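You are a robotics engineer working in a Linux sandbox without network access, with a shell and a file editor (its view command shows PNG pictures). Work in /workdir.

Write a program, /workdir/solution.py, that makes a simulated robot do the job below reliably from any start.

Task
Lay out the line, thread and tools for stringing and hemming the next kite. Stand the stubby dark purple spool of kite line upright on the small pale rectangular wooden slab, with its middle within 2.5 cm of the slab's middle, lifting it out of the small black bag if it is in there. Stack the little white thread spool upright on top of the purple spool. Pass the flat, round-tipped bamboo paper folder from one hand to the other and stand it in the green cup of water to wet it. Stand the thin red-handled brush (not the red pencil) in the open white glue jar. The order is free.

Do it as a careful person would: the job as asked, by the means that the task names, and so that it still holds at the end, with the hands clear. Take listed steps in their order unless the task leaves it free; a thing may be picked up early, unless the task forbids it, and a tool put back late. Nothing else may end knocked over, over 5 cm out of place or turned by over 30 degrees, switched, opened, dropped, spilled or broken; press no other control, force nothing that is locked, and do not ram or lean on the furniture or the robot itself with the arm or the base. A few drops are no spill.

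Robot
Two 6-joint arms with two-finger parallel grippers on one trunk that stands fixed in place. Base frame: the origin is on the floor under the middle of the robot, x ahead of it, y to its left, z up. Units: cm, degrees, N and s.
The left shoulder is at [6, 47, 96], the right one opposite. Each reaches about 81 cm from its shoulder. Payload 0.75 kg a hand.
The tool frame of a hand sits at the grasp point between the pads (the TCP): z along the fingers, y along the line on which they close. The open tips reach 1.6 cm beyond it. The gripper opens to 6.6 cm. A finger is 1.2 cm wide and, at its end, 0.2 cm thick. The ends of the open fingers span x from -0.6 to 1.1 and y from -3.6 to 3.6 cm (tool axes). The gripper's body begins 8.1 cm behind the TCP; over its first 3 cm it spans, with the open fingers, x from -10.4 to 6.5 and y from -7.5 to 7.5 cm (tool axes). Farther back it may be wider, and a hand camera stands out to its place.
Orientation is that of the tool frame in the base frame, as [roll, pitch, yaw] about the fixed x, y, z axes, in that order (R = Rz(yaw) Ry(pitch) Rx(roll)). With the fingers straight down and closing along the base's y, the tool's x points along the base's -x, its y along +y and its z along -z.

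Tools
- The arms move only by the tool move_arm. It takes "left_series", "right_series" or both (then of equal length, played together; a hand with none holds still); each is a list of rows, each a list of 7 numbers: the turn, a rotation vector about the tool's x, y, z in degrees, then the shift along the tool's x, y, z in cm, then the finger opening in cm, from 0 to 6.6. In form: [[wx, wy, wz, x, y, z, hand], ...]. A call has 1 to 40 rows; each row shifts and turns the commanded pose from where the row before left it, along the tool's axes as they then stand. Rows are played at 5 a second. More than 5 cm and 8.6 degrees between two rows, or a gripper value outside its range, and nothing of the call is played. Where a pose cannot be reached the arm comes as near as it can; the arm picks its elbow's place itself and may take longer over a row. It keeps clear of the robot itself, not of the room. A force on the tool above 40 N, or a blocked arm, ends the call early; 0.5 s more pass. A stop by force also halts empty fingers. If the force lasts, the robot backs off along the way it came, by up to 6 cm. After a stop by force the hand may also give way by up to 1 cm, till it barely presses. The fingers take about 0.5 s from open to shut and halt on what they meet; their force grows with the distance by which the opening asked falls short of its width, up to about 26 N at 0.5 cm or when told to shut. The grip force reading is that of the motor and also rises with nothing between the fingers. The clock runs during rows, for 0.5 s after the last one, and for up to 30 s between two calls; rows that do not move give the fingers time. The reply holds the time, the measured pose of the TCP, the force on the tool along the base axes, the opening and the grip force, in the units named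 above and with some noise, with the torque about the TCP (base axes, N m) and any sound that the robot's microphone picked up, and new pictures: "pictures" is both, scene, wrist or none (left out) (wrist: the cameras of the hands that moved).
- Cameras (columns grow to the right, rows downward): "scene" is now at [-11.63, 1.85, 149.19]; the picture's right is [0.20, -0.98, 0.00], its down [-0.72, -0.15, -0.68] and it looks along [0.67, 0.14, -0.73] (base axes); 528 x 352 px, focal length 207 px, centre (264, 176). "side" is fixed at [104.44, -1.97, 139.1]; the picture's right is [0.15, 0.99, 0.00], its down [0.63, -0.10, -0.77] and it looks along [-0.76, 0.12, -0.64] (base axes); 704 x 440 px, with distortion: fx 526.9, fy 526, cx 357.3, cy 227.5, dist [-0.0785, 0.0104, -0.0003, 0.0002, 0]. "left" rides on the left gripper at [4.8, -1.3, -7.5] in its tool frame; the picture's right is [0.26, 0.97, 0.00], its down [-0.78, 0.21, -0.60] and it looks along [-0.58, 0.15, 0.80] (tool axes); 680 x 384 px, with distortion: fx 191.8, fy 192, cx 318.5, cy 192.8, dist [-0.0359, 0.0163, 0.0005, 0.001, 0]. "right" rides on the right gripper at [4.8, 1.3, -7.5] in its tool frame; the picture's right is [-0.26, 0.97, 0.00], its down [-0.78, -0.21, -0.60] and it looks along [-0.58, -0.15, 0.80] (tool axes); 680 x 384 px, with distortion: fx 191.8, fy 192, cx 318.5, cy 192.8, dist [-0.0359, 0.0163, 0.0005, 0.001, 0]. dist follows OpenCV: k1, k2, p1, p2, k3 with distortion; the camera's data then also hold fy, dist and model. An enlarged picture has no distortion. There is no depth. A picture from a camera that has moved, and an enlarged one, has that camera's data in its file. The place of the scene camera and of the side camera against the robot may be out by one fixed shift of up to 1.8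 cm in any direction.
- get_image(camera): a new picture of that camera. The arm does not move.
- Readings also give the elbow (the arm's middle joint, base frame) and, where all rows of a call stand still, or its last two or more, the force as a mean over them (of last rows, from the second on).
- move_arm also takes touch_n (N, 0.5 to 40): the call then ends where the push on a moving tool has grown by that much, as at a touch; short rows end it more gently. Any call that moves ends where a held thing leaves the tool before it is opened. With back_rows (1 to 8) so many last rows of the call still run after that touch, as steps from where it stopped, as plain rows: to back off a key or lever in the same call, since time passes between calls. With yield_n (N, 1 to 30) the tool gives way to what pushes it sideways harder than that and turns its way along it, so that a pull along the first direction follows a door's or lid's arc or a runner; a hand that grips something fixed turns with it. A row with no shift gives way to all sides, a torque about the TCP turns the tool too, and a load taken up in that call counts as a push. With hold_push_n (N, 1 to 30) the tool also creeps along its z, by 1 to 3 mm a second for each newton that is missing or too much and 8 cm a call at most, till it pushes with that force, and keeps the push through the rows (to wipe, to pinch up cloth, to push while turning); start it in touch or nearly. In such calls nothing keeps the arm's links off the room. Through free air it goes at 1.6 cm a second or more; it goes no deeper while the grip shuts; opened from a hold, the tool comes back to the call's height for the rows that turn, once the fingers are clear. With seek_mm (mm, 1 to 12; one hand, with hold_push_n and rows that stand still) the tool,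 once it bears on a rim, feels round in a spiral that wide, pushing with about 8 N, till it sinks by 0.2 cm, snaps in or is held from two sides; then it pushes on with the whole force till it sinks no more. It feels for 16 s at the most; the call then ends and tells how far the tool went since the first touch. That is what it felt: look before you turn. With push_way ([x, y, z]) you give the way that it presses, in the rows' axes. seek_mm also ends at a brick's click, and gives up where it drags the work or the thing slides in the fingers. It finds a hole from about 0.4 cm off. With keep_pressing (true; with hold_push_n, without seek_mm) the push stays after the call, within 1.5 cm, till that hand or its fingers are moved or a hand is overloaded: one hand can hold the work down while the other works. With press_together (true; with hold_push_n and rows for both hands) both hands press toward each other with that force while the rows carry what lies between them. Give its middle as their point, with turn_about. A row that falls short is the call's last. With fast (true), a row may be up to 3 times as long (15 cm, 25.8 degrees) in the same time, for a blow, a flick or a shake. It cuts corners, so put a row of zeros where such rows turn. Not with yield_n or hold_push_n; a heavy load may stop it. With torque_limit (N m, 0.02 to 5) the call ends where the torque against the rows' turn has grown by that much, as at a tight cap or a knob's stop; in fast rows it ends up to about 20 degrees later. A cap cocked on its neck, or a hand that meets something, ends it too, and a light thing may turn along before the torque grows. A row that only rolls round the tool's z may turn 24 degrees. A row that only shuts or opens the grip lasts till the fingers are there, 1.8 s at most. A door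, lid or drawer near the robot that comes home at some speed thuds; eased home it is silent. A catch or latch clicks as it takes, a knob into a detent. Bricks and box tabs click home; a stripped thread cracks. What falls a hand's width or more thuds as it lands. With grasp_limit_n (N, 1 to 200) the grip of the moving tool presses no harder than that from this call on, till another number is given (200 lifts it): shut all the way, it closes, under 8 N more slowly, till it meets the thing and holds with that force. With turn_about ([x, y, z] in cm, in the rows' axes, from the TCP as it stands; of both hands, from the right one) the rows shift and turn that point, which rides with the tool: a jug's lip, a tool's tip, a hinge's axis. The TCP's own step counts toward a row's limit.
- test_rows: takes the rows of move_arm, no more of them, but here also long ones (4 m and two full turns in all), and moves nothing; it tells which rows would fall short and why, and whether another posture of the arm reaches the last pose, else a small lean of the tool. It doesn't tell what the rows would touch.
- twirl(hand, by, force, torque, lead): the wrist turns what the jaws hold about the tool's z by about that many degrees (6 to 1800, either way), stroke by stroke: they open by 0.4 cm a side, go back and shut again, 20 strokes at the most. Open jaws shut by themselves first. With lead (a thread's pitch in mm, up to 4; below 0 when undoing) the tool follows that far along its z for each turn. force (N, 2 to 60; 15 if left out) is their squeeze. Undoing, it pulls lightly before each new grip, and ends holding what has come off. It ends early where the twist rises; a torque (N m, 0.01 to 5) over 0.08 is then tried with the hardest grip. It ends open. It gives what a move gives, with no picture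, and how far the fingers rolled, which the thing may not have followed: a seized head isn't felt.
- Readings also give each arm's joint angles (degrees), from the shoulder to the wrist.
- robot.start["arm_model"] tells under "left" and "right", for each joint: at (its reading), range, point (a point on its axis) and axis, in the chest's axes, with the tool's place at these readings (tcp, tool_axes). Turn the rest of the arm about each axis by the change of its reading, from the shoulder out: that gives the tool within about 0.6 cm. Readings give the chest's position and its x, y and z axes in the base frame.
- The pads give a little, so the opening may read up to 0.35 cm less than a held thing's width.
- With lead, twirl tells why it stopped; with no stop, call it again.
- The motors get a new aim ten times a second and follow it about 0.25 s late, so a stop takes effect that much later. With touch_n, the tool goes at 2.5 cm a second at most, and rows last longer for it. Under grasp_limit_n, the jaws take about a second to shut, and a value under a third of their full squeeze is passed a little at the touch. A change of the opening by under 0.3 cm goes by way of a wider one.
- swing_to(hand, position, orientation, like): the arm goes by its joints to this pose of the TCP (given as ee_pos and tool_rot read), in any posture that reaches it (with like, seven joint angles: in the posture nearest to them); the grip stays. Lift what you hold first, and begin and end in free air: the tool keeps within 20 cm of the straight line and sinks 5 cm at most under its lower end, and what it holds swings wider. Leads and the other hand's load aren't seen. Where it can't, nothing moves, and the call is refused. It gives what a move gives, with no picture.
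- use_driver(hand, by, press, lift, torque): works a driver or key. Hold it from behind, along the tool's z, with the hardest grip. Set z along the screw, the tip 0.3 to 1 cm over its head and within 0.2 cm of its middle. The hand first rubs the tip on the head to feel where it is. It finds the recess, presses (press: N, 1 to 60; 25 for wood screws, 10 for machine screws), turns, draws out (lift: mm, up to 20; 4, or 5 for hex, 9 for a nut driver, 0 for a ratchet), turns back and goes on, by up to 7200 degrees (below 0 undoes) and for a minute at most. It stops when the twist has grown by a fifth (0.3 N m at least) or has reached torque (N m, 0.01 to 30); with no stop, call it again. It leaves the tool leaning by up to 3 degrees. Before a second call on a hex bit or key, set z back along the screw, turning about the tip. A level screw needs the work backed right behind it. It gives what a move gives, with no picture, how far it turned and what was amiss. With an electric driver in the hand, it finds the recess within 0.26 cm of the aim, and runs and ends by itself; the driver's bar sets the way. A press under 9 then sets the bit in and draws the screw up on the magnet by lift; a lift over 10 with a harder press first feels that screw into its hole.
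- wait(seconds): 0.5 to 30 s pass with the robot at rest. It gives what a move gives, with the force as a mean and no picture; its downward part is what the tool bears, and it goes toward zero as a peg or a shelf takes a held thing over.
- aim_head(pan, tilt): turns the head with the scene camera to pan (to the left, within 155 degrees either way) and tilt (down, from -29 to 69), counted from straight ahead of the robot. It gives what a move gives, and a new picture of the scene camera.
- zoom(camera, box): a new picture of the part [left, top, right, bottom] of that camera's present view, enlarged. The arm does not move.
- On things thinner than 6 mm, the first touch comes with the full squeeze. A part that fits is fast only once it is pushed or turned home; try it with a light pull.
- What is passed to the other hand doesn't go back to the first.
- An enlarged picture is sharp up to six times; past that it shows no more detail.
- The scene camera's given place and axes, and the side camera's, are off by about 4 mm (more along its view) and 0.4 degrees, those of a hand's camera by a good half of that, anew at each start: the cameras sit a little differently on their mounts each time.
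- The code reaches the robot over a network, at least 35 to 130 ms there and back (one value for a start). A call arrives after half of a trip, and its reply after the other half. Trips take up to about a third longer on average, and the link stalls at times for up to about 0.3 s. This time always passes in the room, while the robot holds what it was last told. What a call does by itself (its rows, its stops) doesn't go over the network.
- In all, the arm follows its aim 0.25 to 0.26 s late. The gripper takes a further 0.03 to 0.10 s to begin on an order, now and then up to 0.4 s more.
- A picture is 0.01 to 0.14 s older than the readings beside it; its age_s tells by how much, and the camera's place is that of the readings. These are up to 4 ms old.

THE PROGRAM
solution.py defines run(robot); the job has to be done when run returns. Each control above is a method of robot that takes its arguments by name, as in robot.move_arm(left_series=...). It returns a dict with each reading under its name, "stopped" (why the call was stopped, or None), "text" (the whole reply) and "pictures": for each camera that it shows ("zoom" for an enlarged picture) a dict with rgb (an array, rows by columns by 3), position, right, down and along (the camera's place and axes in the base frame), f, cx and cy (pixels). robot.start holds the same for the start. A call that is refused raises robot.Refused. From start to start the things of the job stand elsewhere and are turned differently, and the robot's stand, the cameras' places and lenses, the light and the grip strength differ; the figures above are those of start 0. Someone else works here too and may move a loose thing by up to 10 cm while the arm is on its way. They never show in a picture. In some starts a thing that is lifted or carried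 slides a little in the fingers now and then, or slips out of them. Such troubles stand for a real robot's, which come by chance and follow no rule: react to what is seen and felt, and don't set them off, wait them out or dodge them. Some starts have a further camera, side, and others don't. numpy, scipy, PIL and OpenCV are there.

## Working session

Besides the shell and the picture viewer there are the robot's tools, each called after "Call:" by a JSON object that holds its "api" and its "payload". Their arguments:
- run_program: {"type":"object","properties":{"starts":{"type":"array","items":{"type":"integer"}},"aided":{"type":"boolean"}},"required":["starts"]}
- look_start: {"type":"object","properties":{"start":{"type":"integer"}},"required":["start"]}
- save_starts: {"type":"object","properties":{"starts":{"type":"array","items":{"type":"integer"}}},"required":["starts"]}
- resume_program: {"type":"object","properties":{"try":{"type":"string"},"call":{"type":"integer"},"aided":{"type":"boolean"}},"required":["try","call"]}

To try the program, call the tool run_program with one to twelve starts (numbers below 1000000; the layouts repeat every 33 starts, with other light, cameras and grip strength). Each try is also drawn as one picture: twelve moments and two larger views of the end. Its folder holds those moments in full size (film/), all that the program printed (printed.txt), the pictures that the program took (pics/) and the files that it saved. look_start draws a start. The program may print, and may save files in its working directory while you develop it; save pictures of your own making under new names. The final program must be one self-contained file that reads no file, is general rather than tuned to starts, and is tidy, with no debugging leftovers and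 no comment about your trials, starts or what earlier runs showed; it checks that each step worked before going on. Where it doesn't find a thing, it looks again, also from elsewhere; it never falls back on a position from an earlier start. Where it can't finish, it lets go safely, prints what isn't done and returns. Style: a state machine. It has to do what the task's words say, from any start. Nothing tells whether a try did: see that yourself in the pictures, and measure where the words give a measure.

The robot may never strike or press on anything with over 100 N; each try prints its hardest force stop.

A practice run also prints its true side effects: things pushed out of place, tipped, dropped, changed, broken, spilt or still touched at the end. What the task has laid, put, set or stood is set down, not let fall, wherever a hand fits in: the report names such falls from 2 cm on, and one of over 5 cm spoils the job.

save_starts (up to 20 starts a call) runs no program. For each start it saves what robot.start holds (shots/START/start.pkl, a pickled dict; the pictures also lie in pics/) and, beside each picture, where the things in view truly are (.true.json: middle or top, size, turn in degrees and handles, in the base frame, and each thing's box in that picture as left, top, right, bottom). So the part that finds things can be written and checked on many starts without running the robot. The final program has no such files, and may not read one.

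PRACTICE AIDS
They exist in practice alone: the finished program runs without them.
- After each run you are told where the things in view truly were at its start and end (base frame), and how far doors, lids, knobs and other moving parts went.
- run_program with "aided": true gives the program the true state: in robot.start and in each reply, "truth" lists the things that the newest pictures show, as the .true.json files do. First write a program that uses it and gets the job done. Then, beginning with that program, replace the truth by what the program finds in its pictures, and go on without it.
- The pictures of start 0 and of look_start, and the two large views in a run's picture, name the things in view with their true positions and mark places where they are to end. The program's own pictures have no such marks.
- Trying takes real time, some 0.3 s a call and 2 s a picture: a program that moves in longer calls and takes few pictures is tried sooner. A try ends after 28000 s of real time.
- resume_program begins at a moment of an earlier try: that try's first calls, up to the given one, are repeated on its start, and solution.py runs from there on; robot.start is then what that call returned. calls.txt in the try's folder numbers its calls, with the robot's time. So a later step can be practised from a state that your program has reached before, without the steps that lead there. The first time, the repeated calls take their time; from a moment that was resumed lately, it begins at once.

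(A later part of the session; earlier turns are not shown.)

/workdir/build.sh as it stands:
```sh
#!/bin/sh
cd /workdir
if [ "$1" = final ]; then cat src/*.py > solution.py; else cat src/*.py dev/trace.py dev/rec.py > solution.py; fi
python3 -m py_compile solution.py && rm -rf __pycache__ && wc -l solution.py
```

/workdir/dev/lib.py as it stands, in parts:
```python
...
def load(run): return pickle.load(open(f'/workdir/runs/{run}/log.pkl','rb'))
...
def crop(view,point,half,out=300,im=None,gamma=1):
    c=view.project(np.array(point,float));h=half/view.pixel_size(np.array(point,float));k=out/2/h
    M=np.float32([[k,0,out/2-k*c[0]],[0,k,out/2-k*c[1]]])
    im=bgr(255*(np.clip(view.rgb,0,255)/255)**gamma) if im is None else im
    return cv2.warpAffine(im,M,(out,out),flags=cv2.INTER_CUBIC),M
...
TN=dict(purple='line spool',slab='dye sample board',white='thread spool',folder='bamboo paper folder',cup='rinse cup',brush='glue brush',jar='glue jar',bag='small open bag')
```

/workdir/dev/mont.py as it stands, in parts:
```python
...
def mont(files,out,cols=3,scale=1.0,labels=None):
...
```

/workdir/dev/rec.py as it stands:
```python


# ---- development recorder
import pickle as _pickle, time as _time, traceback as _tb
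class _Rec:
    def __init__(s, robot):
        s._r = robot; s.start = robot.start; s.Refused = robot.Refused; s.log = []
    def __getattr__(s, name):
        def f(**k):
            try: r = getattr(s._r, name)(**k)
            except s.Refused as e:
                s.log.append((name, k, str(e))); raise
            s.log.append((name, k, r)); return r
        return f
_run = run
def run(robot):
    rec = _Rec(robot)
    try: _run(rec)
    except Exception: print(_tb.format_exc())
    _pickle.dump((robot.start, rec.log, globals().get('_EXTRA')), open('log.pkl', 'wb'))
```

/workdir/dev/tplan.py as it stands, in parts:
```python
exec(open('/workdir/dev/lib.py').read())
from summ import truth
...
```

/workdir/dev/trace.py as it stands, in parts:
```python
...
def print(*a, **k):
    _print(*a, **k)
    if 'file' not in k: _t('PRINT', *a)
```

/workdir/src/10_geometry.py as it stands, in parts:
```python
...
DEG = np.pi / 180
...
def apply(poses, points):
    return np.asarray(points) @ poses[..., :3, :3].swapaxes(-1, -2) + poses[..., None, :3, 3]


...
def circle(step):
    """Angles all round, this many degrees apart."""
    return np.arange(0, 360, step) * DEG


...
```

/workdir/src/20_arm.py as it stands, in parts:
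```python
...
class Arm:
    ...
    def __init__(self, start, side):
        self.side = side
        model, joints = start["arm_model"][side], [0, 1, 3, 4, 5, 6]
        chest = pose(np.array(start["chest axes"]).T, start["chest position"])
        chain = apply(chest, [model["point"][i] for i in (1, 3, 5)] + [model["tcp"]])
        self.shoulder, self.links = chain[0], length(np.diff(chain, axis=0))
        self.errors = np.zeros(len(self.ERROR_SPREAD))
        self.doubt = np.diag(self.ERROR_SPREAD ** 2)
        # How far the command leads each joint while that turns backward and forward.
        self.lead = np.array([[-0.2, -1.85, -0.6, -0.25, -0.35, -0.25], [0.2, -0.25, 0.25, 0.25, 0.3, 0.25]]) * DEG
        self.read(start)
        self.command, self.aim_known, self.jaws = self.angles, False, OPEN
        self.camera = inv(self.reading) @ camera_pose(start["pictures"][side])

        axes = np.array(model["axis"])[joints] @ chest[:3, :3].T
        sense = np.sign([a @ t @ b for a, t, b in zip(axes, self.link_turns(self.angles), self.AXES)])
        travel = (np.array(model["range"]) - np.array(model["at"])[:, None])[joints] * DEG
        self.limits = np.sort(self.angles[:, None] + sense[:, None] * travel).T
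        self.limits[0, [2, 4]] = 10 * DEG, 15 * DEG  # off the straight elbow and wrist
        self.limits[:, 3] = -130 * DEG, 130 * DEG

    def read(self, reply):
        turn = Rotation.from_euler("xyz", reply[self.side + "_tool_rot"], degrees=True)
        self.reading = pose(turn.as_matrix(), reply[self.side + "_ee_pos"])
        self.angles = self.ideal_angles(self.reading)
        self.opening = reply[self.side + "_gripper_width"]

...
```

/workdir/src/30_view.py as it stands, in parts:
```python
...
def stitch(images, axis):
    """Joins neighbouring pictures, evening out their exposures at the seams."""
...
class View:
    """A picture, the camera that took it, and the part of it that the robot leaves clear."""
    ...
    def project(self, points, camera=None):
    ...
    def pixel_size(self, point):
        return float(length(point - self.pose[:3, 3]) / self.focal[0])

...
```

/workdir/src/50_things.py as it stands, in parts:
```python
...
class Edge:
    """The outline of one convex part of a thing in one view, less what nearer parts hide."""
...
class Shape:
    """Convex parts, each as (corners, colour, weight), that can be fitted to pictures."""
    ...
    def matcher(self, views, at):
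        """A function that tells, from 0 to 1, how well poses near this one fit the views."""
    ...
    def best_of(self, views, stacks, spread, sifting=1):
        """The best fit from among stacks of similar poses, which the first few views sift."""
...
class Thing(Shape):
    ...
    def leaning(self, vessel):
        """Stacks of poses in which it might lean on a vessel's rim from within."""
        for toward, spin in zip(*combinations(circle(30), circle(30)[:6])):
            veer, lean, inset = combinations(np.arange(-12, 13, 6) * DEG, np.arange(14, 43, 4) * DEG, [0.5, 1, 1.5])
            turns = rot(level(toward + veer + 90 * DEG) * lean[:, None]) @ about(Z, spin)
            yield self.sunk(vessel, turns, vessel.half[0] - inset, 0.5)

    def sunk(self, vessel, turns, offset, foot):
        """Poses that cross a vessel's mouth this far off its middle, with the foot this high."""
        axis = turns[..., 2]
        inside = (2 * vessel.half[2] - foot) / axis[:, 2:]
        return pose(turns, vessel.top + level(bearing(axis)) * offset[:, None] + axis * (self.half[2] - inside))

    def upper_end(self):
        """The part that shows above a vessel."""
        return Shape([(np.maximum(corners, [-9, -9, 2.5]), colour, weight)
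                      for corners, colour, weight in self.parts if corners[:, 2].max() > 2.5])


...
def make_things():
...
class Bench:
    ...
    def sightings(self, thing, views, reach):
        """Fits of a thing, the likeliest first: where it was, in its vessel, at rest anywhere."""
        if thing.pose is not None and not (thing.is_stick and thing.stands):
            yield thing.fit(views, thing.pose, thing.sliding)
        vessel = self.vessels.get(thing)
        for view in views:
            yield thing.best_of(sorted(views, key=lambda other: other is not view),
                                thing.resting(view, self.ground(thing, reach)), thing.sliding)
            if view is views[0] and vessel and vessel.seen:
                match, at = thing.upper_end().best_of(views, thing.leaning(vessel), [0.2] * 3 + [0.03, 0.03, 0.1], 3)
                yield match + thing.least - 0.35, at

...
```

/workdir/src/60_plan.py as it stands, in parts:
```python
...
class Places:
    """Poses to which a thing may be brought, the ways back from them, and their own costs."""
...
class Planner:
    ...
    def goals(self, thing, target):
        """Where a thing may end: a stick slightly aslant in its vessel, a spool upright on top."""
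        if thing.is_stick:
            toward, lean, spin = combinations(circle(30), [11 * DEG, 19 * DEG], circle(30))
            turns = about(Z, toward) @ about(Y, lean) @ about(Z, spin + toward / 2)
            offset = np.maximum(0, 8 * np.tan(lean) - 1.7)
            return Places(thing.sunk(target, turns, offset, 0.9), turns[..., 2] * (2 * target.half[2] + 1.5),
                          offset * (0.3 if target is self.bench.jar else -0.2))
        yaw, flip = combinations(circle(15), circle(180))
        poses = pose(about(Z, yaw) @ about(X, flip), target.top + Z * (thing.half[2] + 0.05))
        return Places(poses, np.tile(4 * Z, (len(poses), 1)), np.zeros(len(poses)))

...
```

View /workdir/runs/007_start100/film.png

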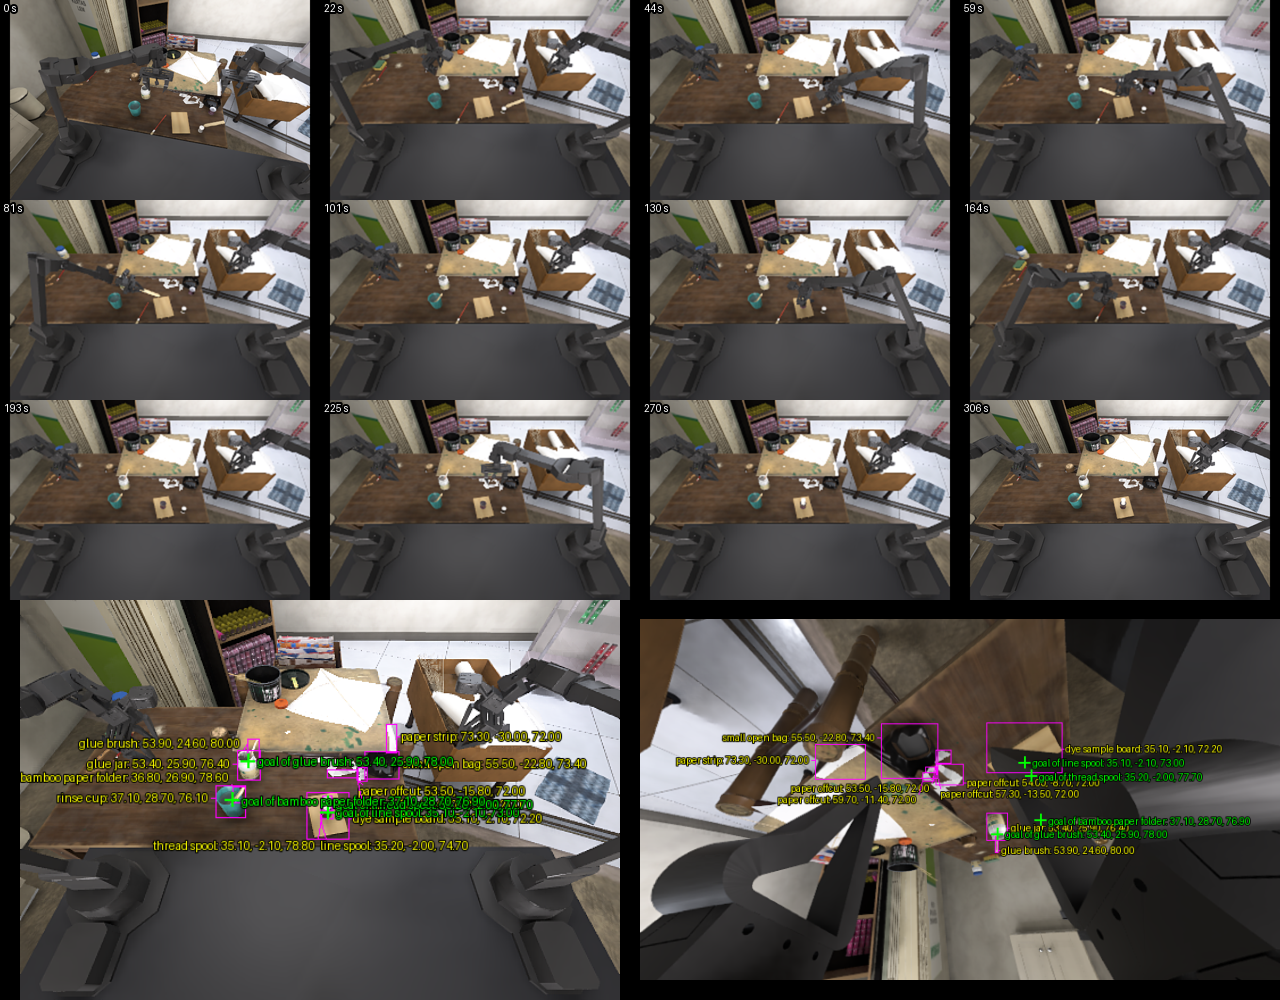

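```bash
cd /workdir && cat runs/007_start100/trace.txt
```

```text
  0 == START None None cpu 1
  7   loc slab True 0.94 [35.87 -2.17 72.25] ax[0.00 0.00 1.00] 
  9 == SURVEY None None cpu 4
 10   learn left [ 0.78 -0.11  0.15 -1.48  0.92 -1.17] res 0.01 sd 0.10
 11   learn right [ 0.60 -0.10  0.08  0.89 -0.73 -0.63] res 0.01 sd 0.24
 15   loc slab True 0.92 [35.84 -2.16 72.25] ax[0.00 0.00 1.00] d0.03
 15   loc cup True 0.80 [37.92 28.73 76.05] ax[0.00 0.00 1.00] 
 15   loc glue jar True 0.71 [54.20 25.89 76.40] ax[0.00 0.00 1.00] 
 15   loc purple spool True 0.73 [ 48.26 -22.84  73.80] ax[0.00 0.00 1.00] 
 15   loc white spool True 0.87 [ 32.53 -15.34  73.95] ax[0.00 0.00 1.00] 
 15   loc paper folder True 0.82 [ 39.03 -24.00  72.13] ax[ 0.38 -0.92  0.00] 
 15   loc brush True 0.80 [31.69 11.27 72.15] ax[ 0.92 -0.38  0.00] 
 15   bag [ 57.60 -22.80  71.80]
 15 == SEARCH None None cpu 13
 16   move left 1 [46.00 24.00 96.00] tilt 0 head -110 err [-0.12  0.09 -0.14] slack 49
 17   learn left [ 0.12  0.14  0.02  0.15 -0.07  0.11] res 0.03 sd 0.13
 18   move left 1 [40.00 12.00 95.00] tilt 5 head 0 err [-0.13 -0.07 -0.04] slack 41
 19   learn left [ 0.25 -0.09 -0.01  0.16 -0.05  0.01] res 0.02 sd 0.08
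 20   move left 1 [ 38.00  42.00 100.00] tilt 20 head -75 err [-0.03  0.09  0.03] slack 55
 21   move right 1 [38.00 -8.00 94.00] tilt 5 head 0 err [-0.05 -0.05 -0.13] slack 36
 22   learn right [ 0.38 -0.16  0.02 -0.05  0.56  0.18] res 0.04 sd 0.16
 23   move right 1 [ 54.00 -18.00  94.00] tilt 5 head 60 err [-0.05 -0.12 -0.15] slack 29
 24   learn right [-0.10  0.14 -0.03 -0.08 -0.21  0.02] res 0.16 sd 0.26
 24 == CHOOSE None None cpu 14
 24   plan paper folder right 2.60 tilt 0 head 113 hold -4.3
 24 == PICK paper folder right cpu 15
 25   move right 1 [ 37.38 -20.03  80.40] tilt 0 head 113 err [-0.13 -0.16 -0.33] slack 34
 26   learn right [ 0.09 -0.09  0.02 -0.19 -0.08 -0.08] res 0.02 sd 0.11
 27   loc paper folder True 0.86 [ 39.05 -24.10  72.13] ax[ 0.38 -0.92  0.00] d0.11
 28   move right 1 [ 37.40 -20.13  75.26] tilt 0 head 112 err [0.15 0.10 0.17] slack 27
 29   learn right [ 0.01 -0.01 -0.04 -0.10  0.01 -0.04] res 0.03 sd 0.13
 30   loc paper folder True 0.82 [ 39.04 -24.18  72.13] ax[ 0.38 -0.92  0.00] d0.08
 31   move right 2 [ 37.40 -20.21  73.40] tilt 0 head 112 err [0.07 0.09 0.07] slack 25
 32   grip right 2.08
 33   move right 1 [ 37.55 -20.03  77.29] tilt 0 head 112 err [-0.14 -0.13 -0.28] slack 30
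 33 == HAND_OVER paper folder right cpu 15
 34   learn right [ 0.01  0.02  0.03  0.01 -0.00  0.04] res 0.10 sd 0.20
 35   refit 0.63 [-0.41 -0.14 -0.18 -0.42  1.29 -0.37] w 2.08
 36   move right 3 [42.32  2.05 79.51] tilt 34 head -91 err [-0.20 -0.11 -0.36] slack 20
 37   move left 2 [42.47 16.37 87.69] tilt 55 head 0 err [ 0.11  0.06 -0.02] slack 35
 38   learn left [ 0.05 -0.04  0.06 -0.06  0.04  0.09] res 0.09 sd 0.19
 39   refit 0.47 [ 0.43 -0.01  0.57  0.89 -4.23 -0.36] w 2.08
 40   move left 1 [42.33 15.36 85.21] tilt 60 head 1 err [-0.13  0.07 -0.09] slack 36
 41   learn left [-0.01  0.01  0.05 -0.01  0.07  0.02] res 0.13 sd 0.23
 42   refit 0.47 [ 0.02 -0.17 -0.16 -0.63 -0.70 -0.55] w 2.08
 43   move left 2 [42.12 11.45 82.96] tilt 60 head 1 err [ 0.02 -0.02  0.07] slack 33
 44   grip left 0.6
 45   grip right 4.28
 46   move right 1 [42.17 -2.00 84.70] tilt 33 head -91 err [-0.05 -0.07 -0.49] slack 30
 46 == PLACE paper folder left cpu 17
 47   move right 1 [ 42.00 -37.00 100.00] tilt 20 head 70 err [0.10 0.00 0.53] slack 54
 48   move left 3 [37.55 22.56 94.59] tilt 19 head -137 err [-0.01  0.03 -0.12] slack 41
 49   learn left [ 0.04  0.03 -0.04  0.15  0.15  0.00] res 0.05 sd 0.17
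 50   refit 0.63 [ 0.04 -0.01 -0.06 -0.48  4.17 -1.61] w 0.58
 50   loc cup True 0.77 [37.93 28.72 76.05] ax[0.00 0.00 1.00] d0.02
 51   move left 2 [37.87 24.08 90.84] tilt 17 head -137 err [-0.05  0.02 -0.07] slack 48
 52   learn left [ 0.02 -0.02 -0.00  0.04 -0.00 -0.01] res 0.05 sd 0.16
 54   move left 1 [37.87 26.04 85.17] tilt 17 head -137 err [-0.03 -0.01  0.09] slack 48
 55   grip left 4.28
 56   move left 1 [38.25 24.08 91.98] tilt 17 head -137 err [-0.06 -0.11 -0.31] slack 47
 56 == SURVEY paper folder left cpu 18
 57   move left 1 [ 38.00  42.00 100.00] tilt 20 head -75 err [-0.04 -0.03  0.24] slack 55
 58   learn left [-0.01 -0.00 -0.01  0.02  0.04 -0.03] res 0.00 sd 0.11
 59   learn right [-0.02 -0.02 -0.02  0.06  0.05 -0.02] res 0.07 sd 0.30
 63   loc slab True 0.93 [35.84 -2.17 72.25] ax[0.00 0.00 1.00] d0.00
 63   loc cup True 0.66 [37.90 28.72 76.05] ax[0.00 0.00 1.00] d0.03
 63   loc glue jar True 0.70 [54.21 25.89 76.40] ax[0.00 0.00 1.00] d0.01
 63   loc purple spool True 0.73 [ 48.28 -22.84  73.80] ax[0.00 0.00 1.00] d0.02
 63   loc white spool True 0.87 [ 32.53 -15.34  73.95] ax[0.00 0.00 1.00] d0.00
 63   loc paper folder True 0.66 [37.36 26.35 78.49] ax[-0.12 -0.45  0.89] d2.08
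 63   loc brush True 0.76 [31.69 11.28 72.15] ax[ 0.92 -0.38  0.00] d0.00
 63   bag [ 57.60 -22.80  71.80]
 63 == CHOOSE paper folder left cpu 29
 63   plan purple spool left inf 
 63   plan purple spool right 0.71 tilt 8 head 0 hold 2.0
 63 == PICK purple spool right cpu 29
 64   move right 1 [ 48.52 -22.84  82.80] tilt 8 head 0 err [0.13 0.08 0.17] slack 37
 65   learn right [ 0.00  0.07 -0.02  0.03  0.04 -0.02] res 0.06 sd 0.33
 66   loc purple spool True 0.68 [ 48.31 -22.84  73.80] ax[0.00 0.00 1.00] d0.03
 67   move right 1 [ 48.55 -22.84  78.71] tilt 8 head 0 err [ 0.05  0.04 -0.04] slack 31
 68   learn right [-0.01 -0.01  0.00 -0.00 -0.03  0.03] res 0.07 sd 0.35
 69   loc purple spool True 0.67 [ 48.29 -22.88  73.80] ax[0.00 0.00 1.00] d0.03
 70   move right 2 [ 48.54 -22.89  75.80] tilt 8 head -4 err [-0.07 -0.13 -0.01] slack 28
 71   grip right 4.02
 72   move right 1 [ 48.47 -22.98  80.55] tilt 8 head -4 err [ 0.04  0.03 -0.21] slack 35
 72 == PLACE purple spool right cpu 30
 73   move right 1 [36.00 -2.04 80.59] tilt 8 head 64 err [ 0.07 -0.17 -0.20] slack 28
 74   learn right [ 0.03 -0.00 -0.04  0.01 -0.08  0.10] res 0.07 sd 0.12
 75   refit 0.56 [-0.09 -0.18  0.03 -0.10 -0.64 -0.10] w 4.0
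 75   loc slab True 0.82 [35.86 -2.20 72.25] ax[0.00 0.00 1.00] d0.04
 76   move right 2 [35.83 -2.06 77.61] tilt 7 head 64 err [-0.01 -0.02 -0.12] slack 24
 77   learn right [ 0.02 -0.01 -0.04  0.01 -0.04  0.05] res 0.07 sd 0.12
 78   refit 0.53 [ 0.02  0.06 -0.09 -0.43 -0.11  0.84] w 4.0
 79   move right 1 [35.88 -2.04 76.52] tilt 7 head 65 err [ 0.07  0.08 -0.01] slack 23
 80   grip right 6.4
 81   move right 1 [35.89 -1.98 83.44] tilt 7 head 65 err [ 0.05 -0.05 -0.28] slack 29
 81 == SURVEY purple spool right cpu 31
 82   move right 1 [ 42.00 -37.00 100.00] tilt 20 head 70 err [-0.00 -0.08  0.27] slack 53
 83   learn left [-0.01 -0.00 -0.00 -0.00 -0.01 -0.05] res 0.02 sd 0.11
 84   learn right [-0.04  0.03  0.01  0.11  0.02 -0.04] res 0.10 sd 0.33
 88   loc slab True 0.92 [35.83 -2.17 72.25] ax[0.00 0.00 1.00] d0.04
 88   loc cup True 0.66 [37.92 28.74 76.05] ax[0.00 0.00 1.00] d0.02
 88   loc glue jar True 0.70 [54.19 25.88 76.40] ax[0.00 0.00 1.00] d0.02
 88   loc purple spool True 0.70 [35.82 -2.07 74.74] ax[-0.00 -0.00  1.00] d0.13
 88   loc white spool True 0.87 [ 32.53 -15.36  73.95] ax[0.00 0.00 1.00] d0.01
 88   loc paper folder True 0.66 [37.27 26.37 78.51] ax[-0.10 -0.45  0.89] d0.10
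 88   loc brush True 0.77 [31.69 11.28 72.15] ax[ 0.92 -0.38  0.00] d0.00
 88   bag [ 57.20 -22.80  71.80]
 88 == CHOOSE purple spool right cpu 40
 88   plan brush left 1.33 tilt 16 head 158 hold 4.1
 88   plan brush right inf 
 88 == PICK brush left cpu 41
 89   move left 2 [35.48  9.72 80.57] tilt 16 head 158 err [-0.07 -0.01 -0.13] slack 21
 90   learn left [ 0.02  0.02  0.00 -0.03 -0.04  0.05] res 0.08 sd 0.25
 91   loc brush True 0.81 [31.87 11.22 72.15] ax[ 0.93 -0.38  0.00] d0.18
 92   move left 1 [35.66  9.67 75.49] tilt 16 head 158 err [ 0.04  0.04 -0.04] slack 20
 93   learn left [ 0.00  0.02 -0.05  0.08 -0.00  0.02] res 0.43 sd 0.29
 94   loc brush True 0.80 [31.89 11.25 72.15] ax[ 0.93 -0.37  0.00] d0.03
 95   move left 2 [35.69  9.71 73.57] tilt 16 head 158 err [-0.01  0.01  0.01] slack 19
 96   grip left 0.56
 97   move left 1 [35.79  9.58 77.46] tilt 16 head 158 err [-0.22  0.30 -0.88] slack 21
 97 == PLACE brush left cpu 42
 99   move left 3 [53.75 24.30 96.11] tilt 64 head 99 err [0.08 0.01 0.00] slack 40
100   learn left [-0.03 -0.04  0.01 -0.03 -0.12 -0.11] res 0.61 sd 0.70
101   refit 0.75 [ 0.29  0.18  0.43 -0.15  3.59 -0.33] w 0.56
101   loc glue jar True 0.68 [54.18 25.89 76.40] ax[0.00 0.00 1.00] d0.01
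102   move left 2 [53.83 25.39 91.91] tilt 60 head 99 err [ 0.10 -0.07 -0.04] slack 38
103   learn left [-0.04 -0.04 -0.04  0.05 -0.02  0.03] res 0.11 sd 0.28
105   move left 1 [53.83 26.61 85.61] tilt 60 head 99 err [-0.02  0.04 -0.05] slack 37
106   grip left 2.76
107   move left 1 [52.07 32.45 89.08] tilt 60 head 100 err [-0.12  0.02 -0.41] slack 43
107 == SURVEY brush left cpu 43
108   move left 1 [ 38.00  42.00 100.00] tilt 20 head -75 err [-0.18 -0.01  0.14] slack 55
109   learn left [ 0.01  0.03  0.01 -0.01 -0.02  0.06] res 0.03 sd 0.11
110   learn right [-0.02  0.01  0.01  0.00  0.01  0.01] res 0.15 sd 0.36
114   loc slab True 0.92 [35.84 -2.16 72.25] ax[0.00 0.00 1.00] d0.01
114   loc cup True 0.67 [37.88 28.72 76.05] ax[0.00 0.00 1.00] d0.04
114   loc glue jar True 0.67 [54.20 25.88 76.40] ax[0.00 0.00 1.00] d0.02
114   loc purple spool True 0.69 [35.82 -2.07 74.74] ax[-0.00 -0.00  1.00] d0.01
114   loc white spool True 0.87 [ 32.53 -15.35  73.95] ax[0.00 0.00 1.00] d0.01
114   loc paper folder True 0.66 [37.35 26.33 78.52] ax[-0.12 -0.44  0.89] d0.09
114   loc brush False 0.16  
114   bag [ 57.20 -22.80  71.80]
114 == CHOOSE brush left cpu 59
114 == SEARCH brush left cpu 59
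115   move left 1 [46.00 24.00 96.00] tilt 0 head -110 err [0.02 0.00 0.09] slack 49
116   learn left [-0.02 -0.01  0.03 -0.07 -0.04  0.00] res 0.10 sd 0.15
116   loc brush False 0.18  
117   move left 1 [40.00 12.00 95.00] tilt 5 head 0 err [-0.09 -0.01 -0.04] slack 42
118   learn left [ 0.04  0.01  0.05  0.03 -0.06  0.05] res 0.02 sd 0.08
118   loc brush False 0.16  
119   move left 1 [ 38.00  42.00 100.00] tilt 20 head -75 err [-0.05  0.10  0.16] slack 55
120   move right 1 [38.00 -8.00 94.00] tilt 5 head 0 err [-0.05 -0.01 -0.11] slack 36
121   learn right [ 0.03 -0.05  0.09  0.06  0.03 -0.00] res 0.11 sd 0.19
121   loc brush False 0.00  
122   move right 1 [ 54.00 -18.00  94.00] tilt 5 head 60 err [-0.02 -0.02 -0.07] slack 28
123   learn right [-0.03  0.06 -0.03 -0.05 -0.05  0.01] res 0.14 sd 0.29
123   loc brush False 0.00  
123 == CHOOSE brush left cpu 61
123   plan white spool left 1.75 tilt 32 head -75 hold 1.0
123   plan white spool right 0.82 tilt 8 head 0 hold 0.8
123 == PICK white spool right cpu 62
124   move right 1 [ 32.88 -15.35  81.77] tilt 8 head 0 err [0.05 0.04 0.04] slack 42
125   learn right [ 0.02 -0.00 -0.00 -0.00  0.05  0.01] res 0.09 sd 0.21
126   loc white spool True 0.79 [ 37.43 -12.12  73.95] ax[0.00 0.00 1.00] d5.86
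126 == CHOOSE white spool right cpu 63
126   plan white spool left 1.89 tilt 24 head 135 hold 0.8
126   plan white spool right 0.85 tilt 0 head 105 hold 0.8
126 == PICK white spool right cpu 63
127   move right 1 [ 37.35 -11.83  81.75] tilt 0 head 105 err [-0.14 -0.00  0.07] slack 36
128   learn right [ 0.04  0.03 -0.01  0.03 -0.00 -0.06] res 0.05 sd 0.12
129   loc white spool True 0.82 [ 37.44 -12.17  73.95] ax[0.00 0.00 1.00] d0.05
130   move right 1 [ 37.39 -11.87  78.90] tilt 0 head 99 err [ 0.03 -0.13 -0.03] slack 33
131   learn right [-0.01  0.01  0.01  0.01  0.05 -0.04] res 0.06 sd 0.13
132   loc white spool True 0.77 [ 37.47 -12.16  73.95] ax[0.00 0.00 1.00] d0.03
133   move right 2 [ 37.43 -11.87  74.75] tilt 0 head 98 err [-0.22 -0.19 -0.08] slack 28
134   grip right 2.06
135   move right 1 [ 37.25 -11.91  80.83] tilt 0 head 98 err [-0.03 -0.04 -0.15] slack 35
135 == PLACE white spool right cpu 64
136   move right 3 [36.05 -2.32 83.67] tilt 0 head -82 err [ 0.12 -0.05 -0.10] slack 25
137   learn right [ 0.01  0.11  0.05 -0.04  0.11 -0.02] res 0.17 sd 0.19
138   refit 0.55 [-0.04  0.11 -0.09  0.02 -0.69 -0.91] w 2.06
138   loc purple spool True 0.58 [35.85 -2.08 74.74] ax[-0.00 -0.00  1.00] d0.03
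139   move right 2 [35.96 -2.33 80.57] tilt 1 head -83 err [-0.03  0.05  0.06] slack 24
140   learn right [ 0.00  0.04  0.01 -0.04  0.08 -0.04] res 0.10 sd 0.17
141   refit 0.53 [-0.05  0.02  0.13 -0.19  0.65 -0.84] w 2.06
142   move right 1 [35.93 -2.27 79.70] tilt 0 head -84 err [-0.09  0.06 -0.12] slack 22
143   grip right 4.96
144   move right 1 [35.84 -2.17 86.57] tilt 0 head -84 err [-0.02 -0.09 -0.20] slack 28
144 == SURVEY white spool right cpu 65
145   move right 1 [ 42.00 -37.00 100.00] tilt 20 head 70 err [ 0.03 -0.11  0.47] slack 53
146   learn left [ 0.00  0.02 -0.01  0.01  0.01  0.00] res 0.03 sd 0.11
147   learn right [-0.02 -0.02 -0.02 -0.04  0.02 -0.01] res 0.07 sd 0.35
151   loc slab True 0.92 [35.85 -2.17 72.25] ax[0.00 0.00 1.00] d0.01
151   loc cup True 0.67 [37.89 28.72 76.05] ax[0.00 0.00 1.00] d0.01
151   loc glue jar True 0.66 [54.20 25.87 76.40] ax[0.00 0.00 1.00] d0.01
151   loc purple spool True 0.52 [35.85 -2.09 74.74] ax[-0.00 -0.00  1.00] d0.01
151   loc white spool True 0.71 [35.83 -2.18 78.82] ax[0.00 0.00 1.00] d0.17
151   loc paper folder True 0.67 [37.34 26.37 78.46] ax[-0.11 -0.45  0.89] d0.08
151   loc brush False 0.15  
151   bag [ 57.20 -22.80  71.80]
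151 == CHOOSE white spool right cpu 78
151 == SEARCH white spool right cpu 78
152   move left 1 [46.00 24.00 96.00] tilt 0 head -110 err [-0.00 -0.01  0.01] slack 50
153   learn left [-0.03 -0.02 -0.02 -0.05  0.01 -0.03] res 0.10 sd 0.15
153   loc brush False 0.17  
154   move left 1 [40.00 12.00 95.00] tilt 5 head 0 err [-0.00  0.01 -0.04] slack 42
155   learn left [0.04 0.03 0.01 0.03 0.02 0.04] res 0.04 sd 0.08
155   loc brush False 0.16  
156   move left 1 [ 38.00  42.00 100.00] tilt 20 head -75 err [-0.05 -0.01 -0.01] slack 55
157   move right 1 [38.00 -8.00 94.00] tilt 5 head 0 err [-0.05  0.01 -0.02] slack 36
158   learn right [ 0.05 -0.06 -0.02 -0.01  0.03  0.01] res 0.14 sd 0.19
158   loc brush False 0.00  
159   move right 1 [ 54.00 -18.00  94.00] tilt 5 head 60 err [-0.00  0.02 -0.09] slack 29
160   learn right [-0.03  0.05 -0.02 -0.07 -0.05  0.05] res 0.26 sd 0.29
160   loc brush False 0.00  
160 == CHOOSE white spool right cpu 80
160 == FINISH white spool right cpu 80
161   move right 1 [ 42.00 -37.00 100.00] tilt 20 head 70 err [-0.03 -0.13  0.39] slack 54
161 PRINT Not done: standing the brush in the glue jar
```

```bash
cd /workdir && cat > dev/rv.py <<'E'
"""views and poses recorded in a run"""
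exec(open('/workdir/dev/lib.py').read())
TH={t.name:t for t in make_things()}
SHORT=dict(zip(['slab','cup','jar','purple','white','folder','brush'],TH))
class Run:
    def __init__(s,name):
        name=sorted(glob.glob(f'/workdir/runs/*{name}'))[-1].split('/')[-1]
        s.start,s.log,s.extra=load(name);s.name=name;s.cache={}
        s.vinfo={e[1]:e for e in s.extra if e[0]=='view'}
    def view(s,n):
        if n in s.cache: return s.cache[n]
        _,_,P,clear,wood,shape=s.vinfo[n];name,k,r=s.log[n-1]
        pic=list(r['pictures'].values())[0]
        if pic['rgb'].shape!=shape:
            t=[s.log[i][2]['pictures']['zoom'] for i in range(n-4,n)]
            pic=dict(t[0],rgb=stitch([stitch([a['rgb'] for a in row],1) for row in (t[:2],t[2:])],0))
        v=View(pic,P);v.clear=np.float32(np.unpackbits(clear)[:shape[0]*shape[1]].reshape(shape[:2]));v.wood=wood;v.cam=k['camera']
        s.cache[n]=v;return v
    def pose(s,th,n):
        c=[e for e in s.extra if e[0]=='loc' and e[2]==SHORT[th] and e[1]<=n and e[3] is not None]
        return c[-1][3] if c else None
    def truth(s,th,n):
        for _,_,r in s.log[:n][::-1]+[(0,0,s.start)]:
            if not isinstance(r,str):
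                for t in r.get('truth',[]):
                    if t['name']==TN[th]: return t
def draw(th,view,at,half,out=260,dots=True,label=None,centre=None):
    im,M=crop(view,at[:3,3] if centre is None else centre,half,out,gamma=.8);nearer=[]
    if dots:
      for part in sorted(th.parts,key=lambda part:view.pixel_size(apply(at,part[0]).mean(0))):
        e=Edge(view,at,part,nearer);nearer.append(e)
        for p in view.project(apply(at,e.points)): cv2.circle(im,tuple(np.int32((M@np.r_[p,1])*16).tolist()),14,(0,255,0),-1,cv2.LINE_AA,4)
    if label: cv2.putText(im,str(label),(3,14),0,.45,(0,255,255),1,cv2.LINE_AA)
    return im
def T_(n): return TH[SHORT[n]]
E
cat dev/mont.py; cat > /tmp/t.py <<'E'
exec(open('/workdir/dev/rv.py').read())
ims=[]
for nm in ('007_start100','007_start99'):
    R=Run(nm);J=R.pose('jar',200)
    for n in sorted(R.vinfo)[-7:-2]:
        ims.append(draw(T_('jar'),R.view(n),J,11,300,False,n,J[:3,3]+4*Z))
    print(R.truth('brush',200))
cv2.imwrite('/tmp/a.png',np.vstack([np.hstack(ims[:5]),np.hstack(ims[5:])]))
E
python3 /tmp/t.py
```

```text
import sys,cv2,numpy as np
def mont(files,out,cols=3,scale=1.0,labels=None):
    ims=[]
    for i,f in enumerate(files):
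        im=cv2.imread(f) if isinstance(f,str) else f.copy()
        if scale!=1: im=cv2.resize(im,None,fx=scale,fy=scale,interpolation=cv2.INTER_AREA if scale<1 else cv2.INTER_CUBIC)
        if labels: cv2.putText(im,str(labels[i]),(4,16),0,0.5,(0,255,255),1)
        ims.append(im)
    h=max(i.shape[0] for i in ims);w=max(i.shape[1] for i in ims)
    rows=(len(ims)+cols-1)//cols
    M=np.zeros((rows*h,cols*w,3),np.uint8)
    for i,im in enumerate(ims):
        M[i//cols*h:i//cols*h+im.shape[0],i%cols*w:i%cols*w+im.shape[1]]=im
    cv2.imwrite(out,M)
{'name': 'glue brush', 'centre': [53.9, 24.6, 80.0], 'size': [17.3, 1.3, 0.7], 'yaw': 98.0, 'tilt': 62, 'foot_top_z': [72.1, 87.8]}
{'name': 'glue brush', 'centre': [58.4, 25.4, 80.0], 'size': [17.3, 1.3, 0.7], 'yaw': 96.0, 'tilt': 63, 'foot_top_z': [72.1, 87.8]}
```

View /tmp/a.png

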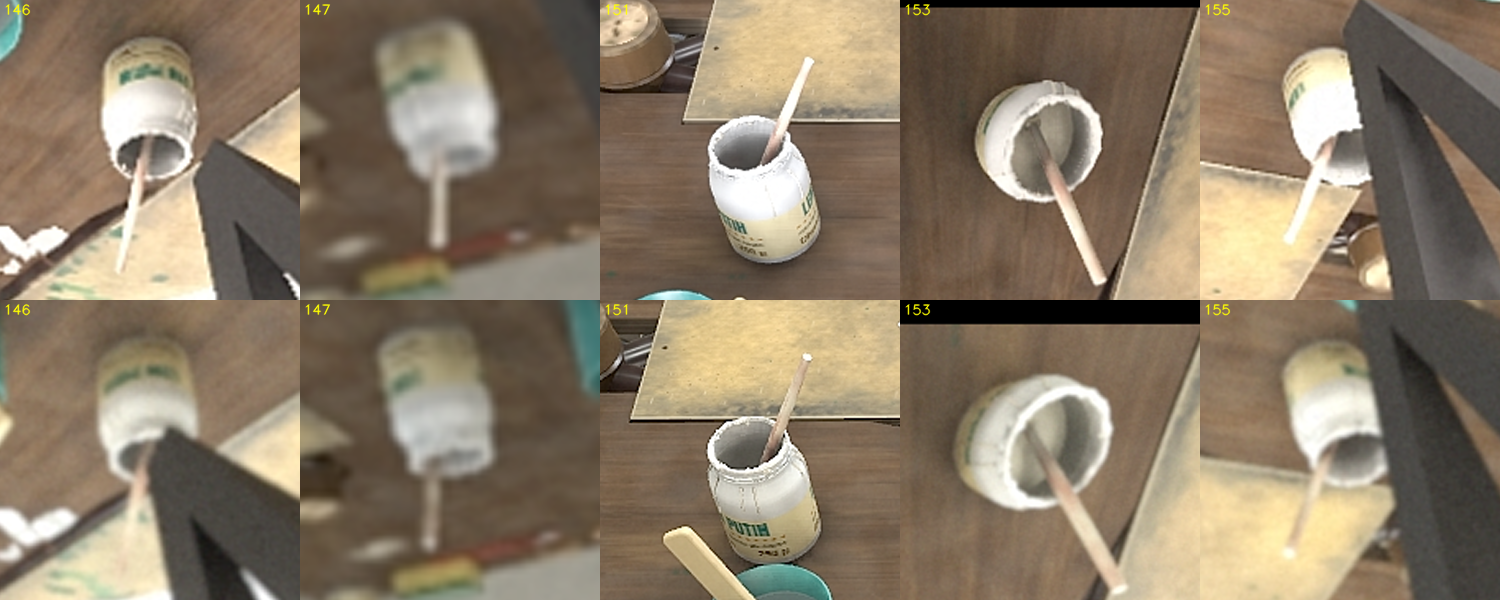

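```bash
cd /workdir && cat > /tmp/t.py <<'E'
exec(open('/workdir/dev/rv.py').read())
ims=[]
R=Run('007_start100')
for n,m in ((91,91),(93,94),(100,101),(101,101),(103,101),(104,101)):
    ims.append(draw(T_('brush'),R.view(n),R.pose('brush',m),11,480,False,n))
mont(ims,'/tmp/a.png',3)
for n in (97,101,104,106,107,109): print(R.truth('brush',n))
E
python3 /tmp/t.py
```

```text
{'name': 'glue brush', 'centre': [30.8, 11.4, 75.2], 'size': [17.3, 1.3, 0.7], 'yaw': 158.0, 'tilt': 3, 'foot_top_z': [74.7, 75.7]}
{'name': 'glue brush', 'centre': [53.4, 23.3, 91.7], 'size': [17.3, 1.3, 0.7], 'yaw': 80.0, 'tilt': 83, 'foot_top_z': [83.0, 100.3]}
{'name': 'glue brush', 'centre': [53.5, 24.6, 87.4], 'size': [17.3, 1.3, 0.7], 'yaw': 87.0, 'tilt': 79, 'foot_top_z': [78.8, 96.0]}
{'name': 'glue brush', 'centre': [53.9, 24.6, 80.0], 'size': [17.3, 1.3, 0.7], 'yaw': 98.0, 'tilt': 62, 'foot_top_z': [72.1, 87.8]}
{'name': 'glue brush', 'centre': [53.9, 24.6, 80.0], 'size': [17.3, 1.3, 0.7], 'yaw': 98.0, 'tilt': 62, 'foot_top_z': [72.1, 87.8]}
{'name': 'glue brush', 'centre': [53.9, 24.6, 80.0], 'size': [17.3, 1.3, 0.7], 'yaw': 98.0, 'tilt': 62, 'foot_top_z': [72.1, 87.8]}
```

View /tmp/a.png

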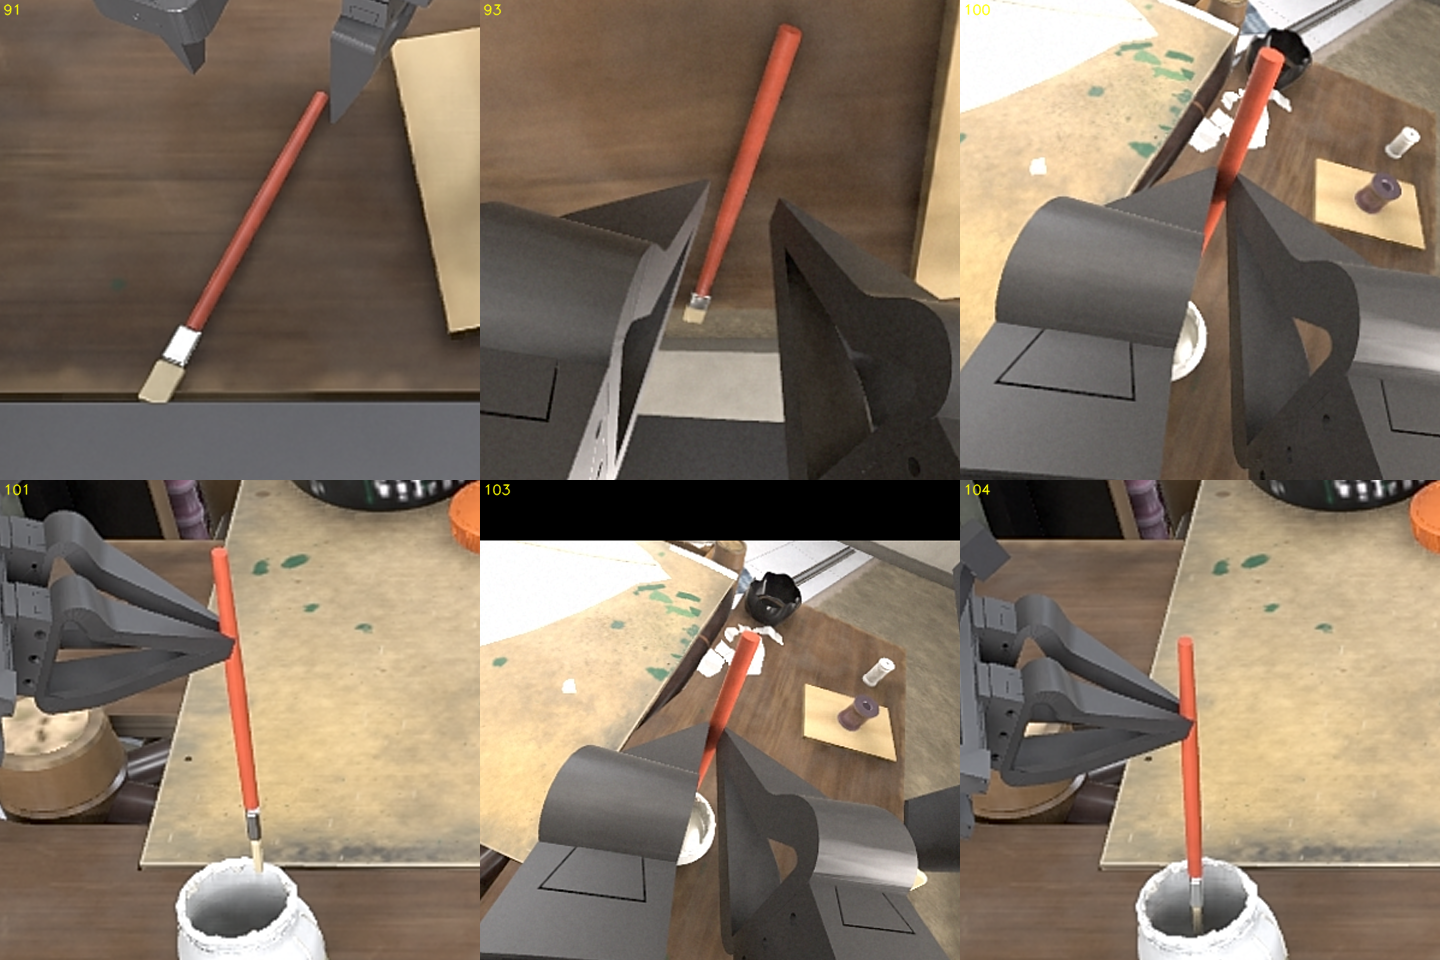

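```bash
cd /workdir && python3 - <<'E'
p='src/50_things.py';s=open(p).read()
s=s.replace('''        """The part that shows above a vessel."""
        return Shape([(np.maximum(corners, [-9, -9, 2.5]), colour, weight)
                      for corners, colour, weight in self.parts if corners[:, 2].max() > 2.5])''','''        """The part that shows above a vessel; its colour is left open, as glue changes it."""
        return Shape([(np.maximum(corners, [-9, -9, 1.5]), None, weight)
                      for corners, _, weight in self.parts if corners[:, 2].max() > 1.5])''')
open(p,'w').write(s)
E
cat > /tmp/t.py <<'E'
exec(open('/workdir/dev/rv.py').read())
ims=[]
for nm in ('007_start100','007_start99'):
    R=Run(nm)
    sv=[n for n in sorted(R.vinfo) if R.vinfo[n][5][1]>1000]
    for n in sv[1:]:
        V=[R.view(n),R.view(n-5),R.view(n-4)]
        o=[]
        for th,ve in (('brush','jar'),('folder','cup')):
            T_(ve).pose=R.pose(ve,n);t=time.time()
            m,at=T_(th).upper_end().best_of(V,T_(th).leaning(T_(ve)),[0.2] * 3 + [0.03, 0.03, 0.1], 3)
            o.append('%s %.2f %s %s true %s %.1fs'%(th,m,[round(float(T_(th).upper_end().matcher([v],at)(at)),2) for v in V],at[:3,3],R.truth(th,n)['centre'],time.time()-t))
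        print(n,*o,sep=' | ')
E
python3 /tmp/t.py
```

```text
15 | brush 0.34 [0.6, 0.03, 0.06] [ 53.86  25.68  78.38] true [31.1, 11.3, 72.1] 0.6s | folder 0.37 [0.45, 0.1, 0.0] [ 36.40  27.65  78.21] true [38.3, -24.0, 72.1] 0.6s
63 | brush 0.37 [0.54, 0.23, 0.1] [ 53.87  25.73  78.35] true [31.1, 11.3, 72.1] 0.6s | folder 0.66 [0.58, 0.66, 0.0] [ 37.38  26.91  78.34] true [36.8, 26.9, 78.6] 0.6s
88 | brush 0.38 [0.57, 0.2, 0.09] [ 53.84  25.64  78.39] true [31.1, 11.3, 72.1] 0.4s | folder 0.68 [0.73, 0.13, 0.0] [ 36.16  26.60  79.32] true [36.8, 26.9, 78.6] 0.6s
114 | brush 0.78 [0.85, 0.74, 0.6] [ 54.52  24.56  80.08] true [53.9, 24.6, 80.0] 0.4s | folder 0.67 [0.73, 0.07, 0.0] [ 36.24  26.55  79.30] true [36.8, 26.9, 78.6] 0.7s
151 | brush 0.78 [0.87, 0.71, 0.58] [ 54.59  24.45  80.21] true [53.9, 24.6, 80.0] 0.6s | folder 0.68 [0.71, 0.12, 0.0] [ 36.19  26.51  79.38] true [36.8, 26.9, 78.6] 0.7s
15 | brush 0.34 [0.58, 0.14, -0.05] [ 57.39  26.18  78.84] true [33.6, 12.6, 72.1] 0.5s | folder 0.28 [0.37, 0.07, 0.0] [ 41.66  23.33  78.86] true [42.7, -18.9, 72.1] 0.5s
63 | brush 0.32 [0.52, 0.16, -0.04] [ 57.28  26.20  78.73] true [33.6, 12.6, 72.1] 0.5s | folder 0.64 [0.65, 0.63, 0.0] [ 43.95  24.76  79.09] true [43.9, 24.9, 79.3] 0.5s
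89 | brush 0.30 [0.5, 0.13, -0.0] [ 57.24  26.20  78.75] true [33.6, 12.6, 72.1] 0.4s | folder 0.64 [0.66, 0.62, 0.0] [ 43.99  24.72  79.09] true [43.9, 24.9, 79.3] 0.4s
115 | brush 0.62 [0.76, 0.36, 0.56] [ 58.44  25.33  80.10] true [58.4, 25.4, 80.0] 0.4s | folder 0.67 [0.67, 0.62, 0.0] [ 44.02  24.72  79.06] true [43.9, 24.9, 79.3] 0.4s
151 | brush 0.64 [0.76, 0.42, 0.55] [ 58.44  25.27  80.14] true [58.4, 25.4, 80.0] 0.4s | folder 0.66 [0.69, 0.62, 0.0] [ 44.02  24.72  79.11] true [43.9, 24.9, 79.3] 0.4s
```

```bash
cd /workdir && python3 - <<'E'
p='src/50_things.py';s=open(p).read()
s=s.replace('''    def upper_end(self):
        """The part that shows above a vessel; its colour is left open, as glue changes it."""
        return Shape([(np.maximum(corners, [-9, -9, 1.5]), None, weight)
                      for corners, _, weight in self.parts if corners[:, 2].max() > 1.5])''','''    def upper_end(self):
        """The part that shows above a vessel. A red handle may be pale with glue by then."""
        return Shape([(np.maximum(corners, [-9, -9, 2]), None if colour == "red" else colour, weight)
                      for corners, colour, weight in self.parts if corners[:, 2].max() > 2])''')
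s=s.replace("yield match + thing.least - 0.35, at","yield match + thing.least - 0.44, at")
open(p,'w').write(s)
p='src/60_plan.py';s=open(p).read()
s=s.replace('''            offset = np.maximum(0, 8 * np.tan(lean) - 1.7)
            return Places(thing.sunk(target, turns, offset, 0.9), turns[..., 2] * (2 * target.half[2] + 1.5),
                          offset * (0.3 if target is self.bench.jar else -0.2))''','''            poses = thing.sunk(target, turns, np.full(len(turns), target.half[0] - 2.05), 0.75)
            to_mouth = target.top - apply(poses, [-thing.half[2] * Z])[:, 0]
            return Places(poses, 1.3 * to_mouth, 2 * (lean - 11 * DEG))''')
open(p,'w').write(s)
E
./build.sh
```

```text
1555 solution.py
```

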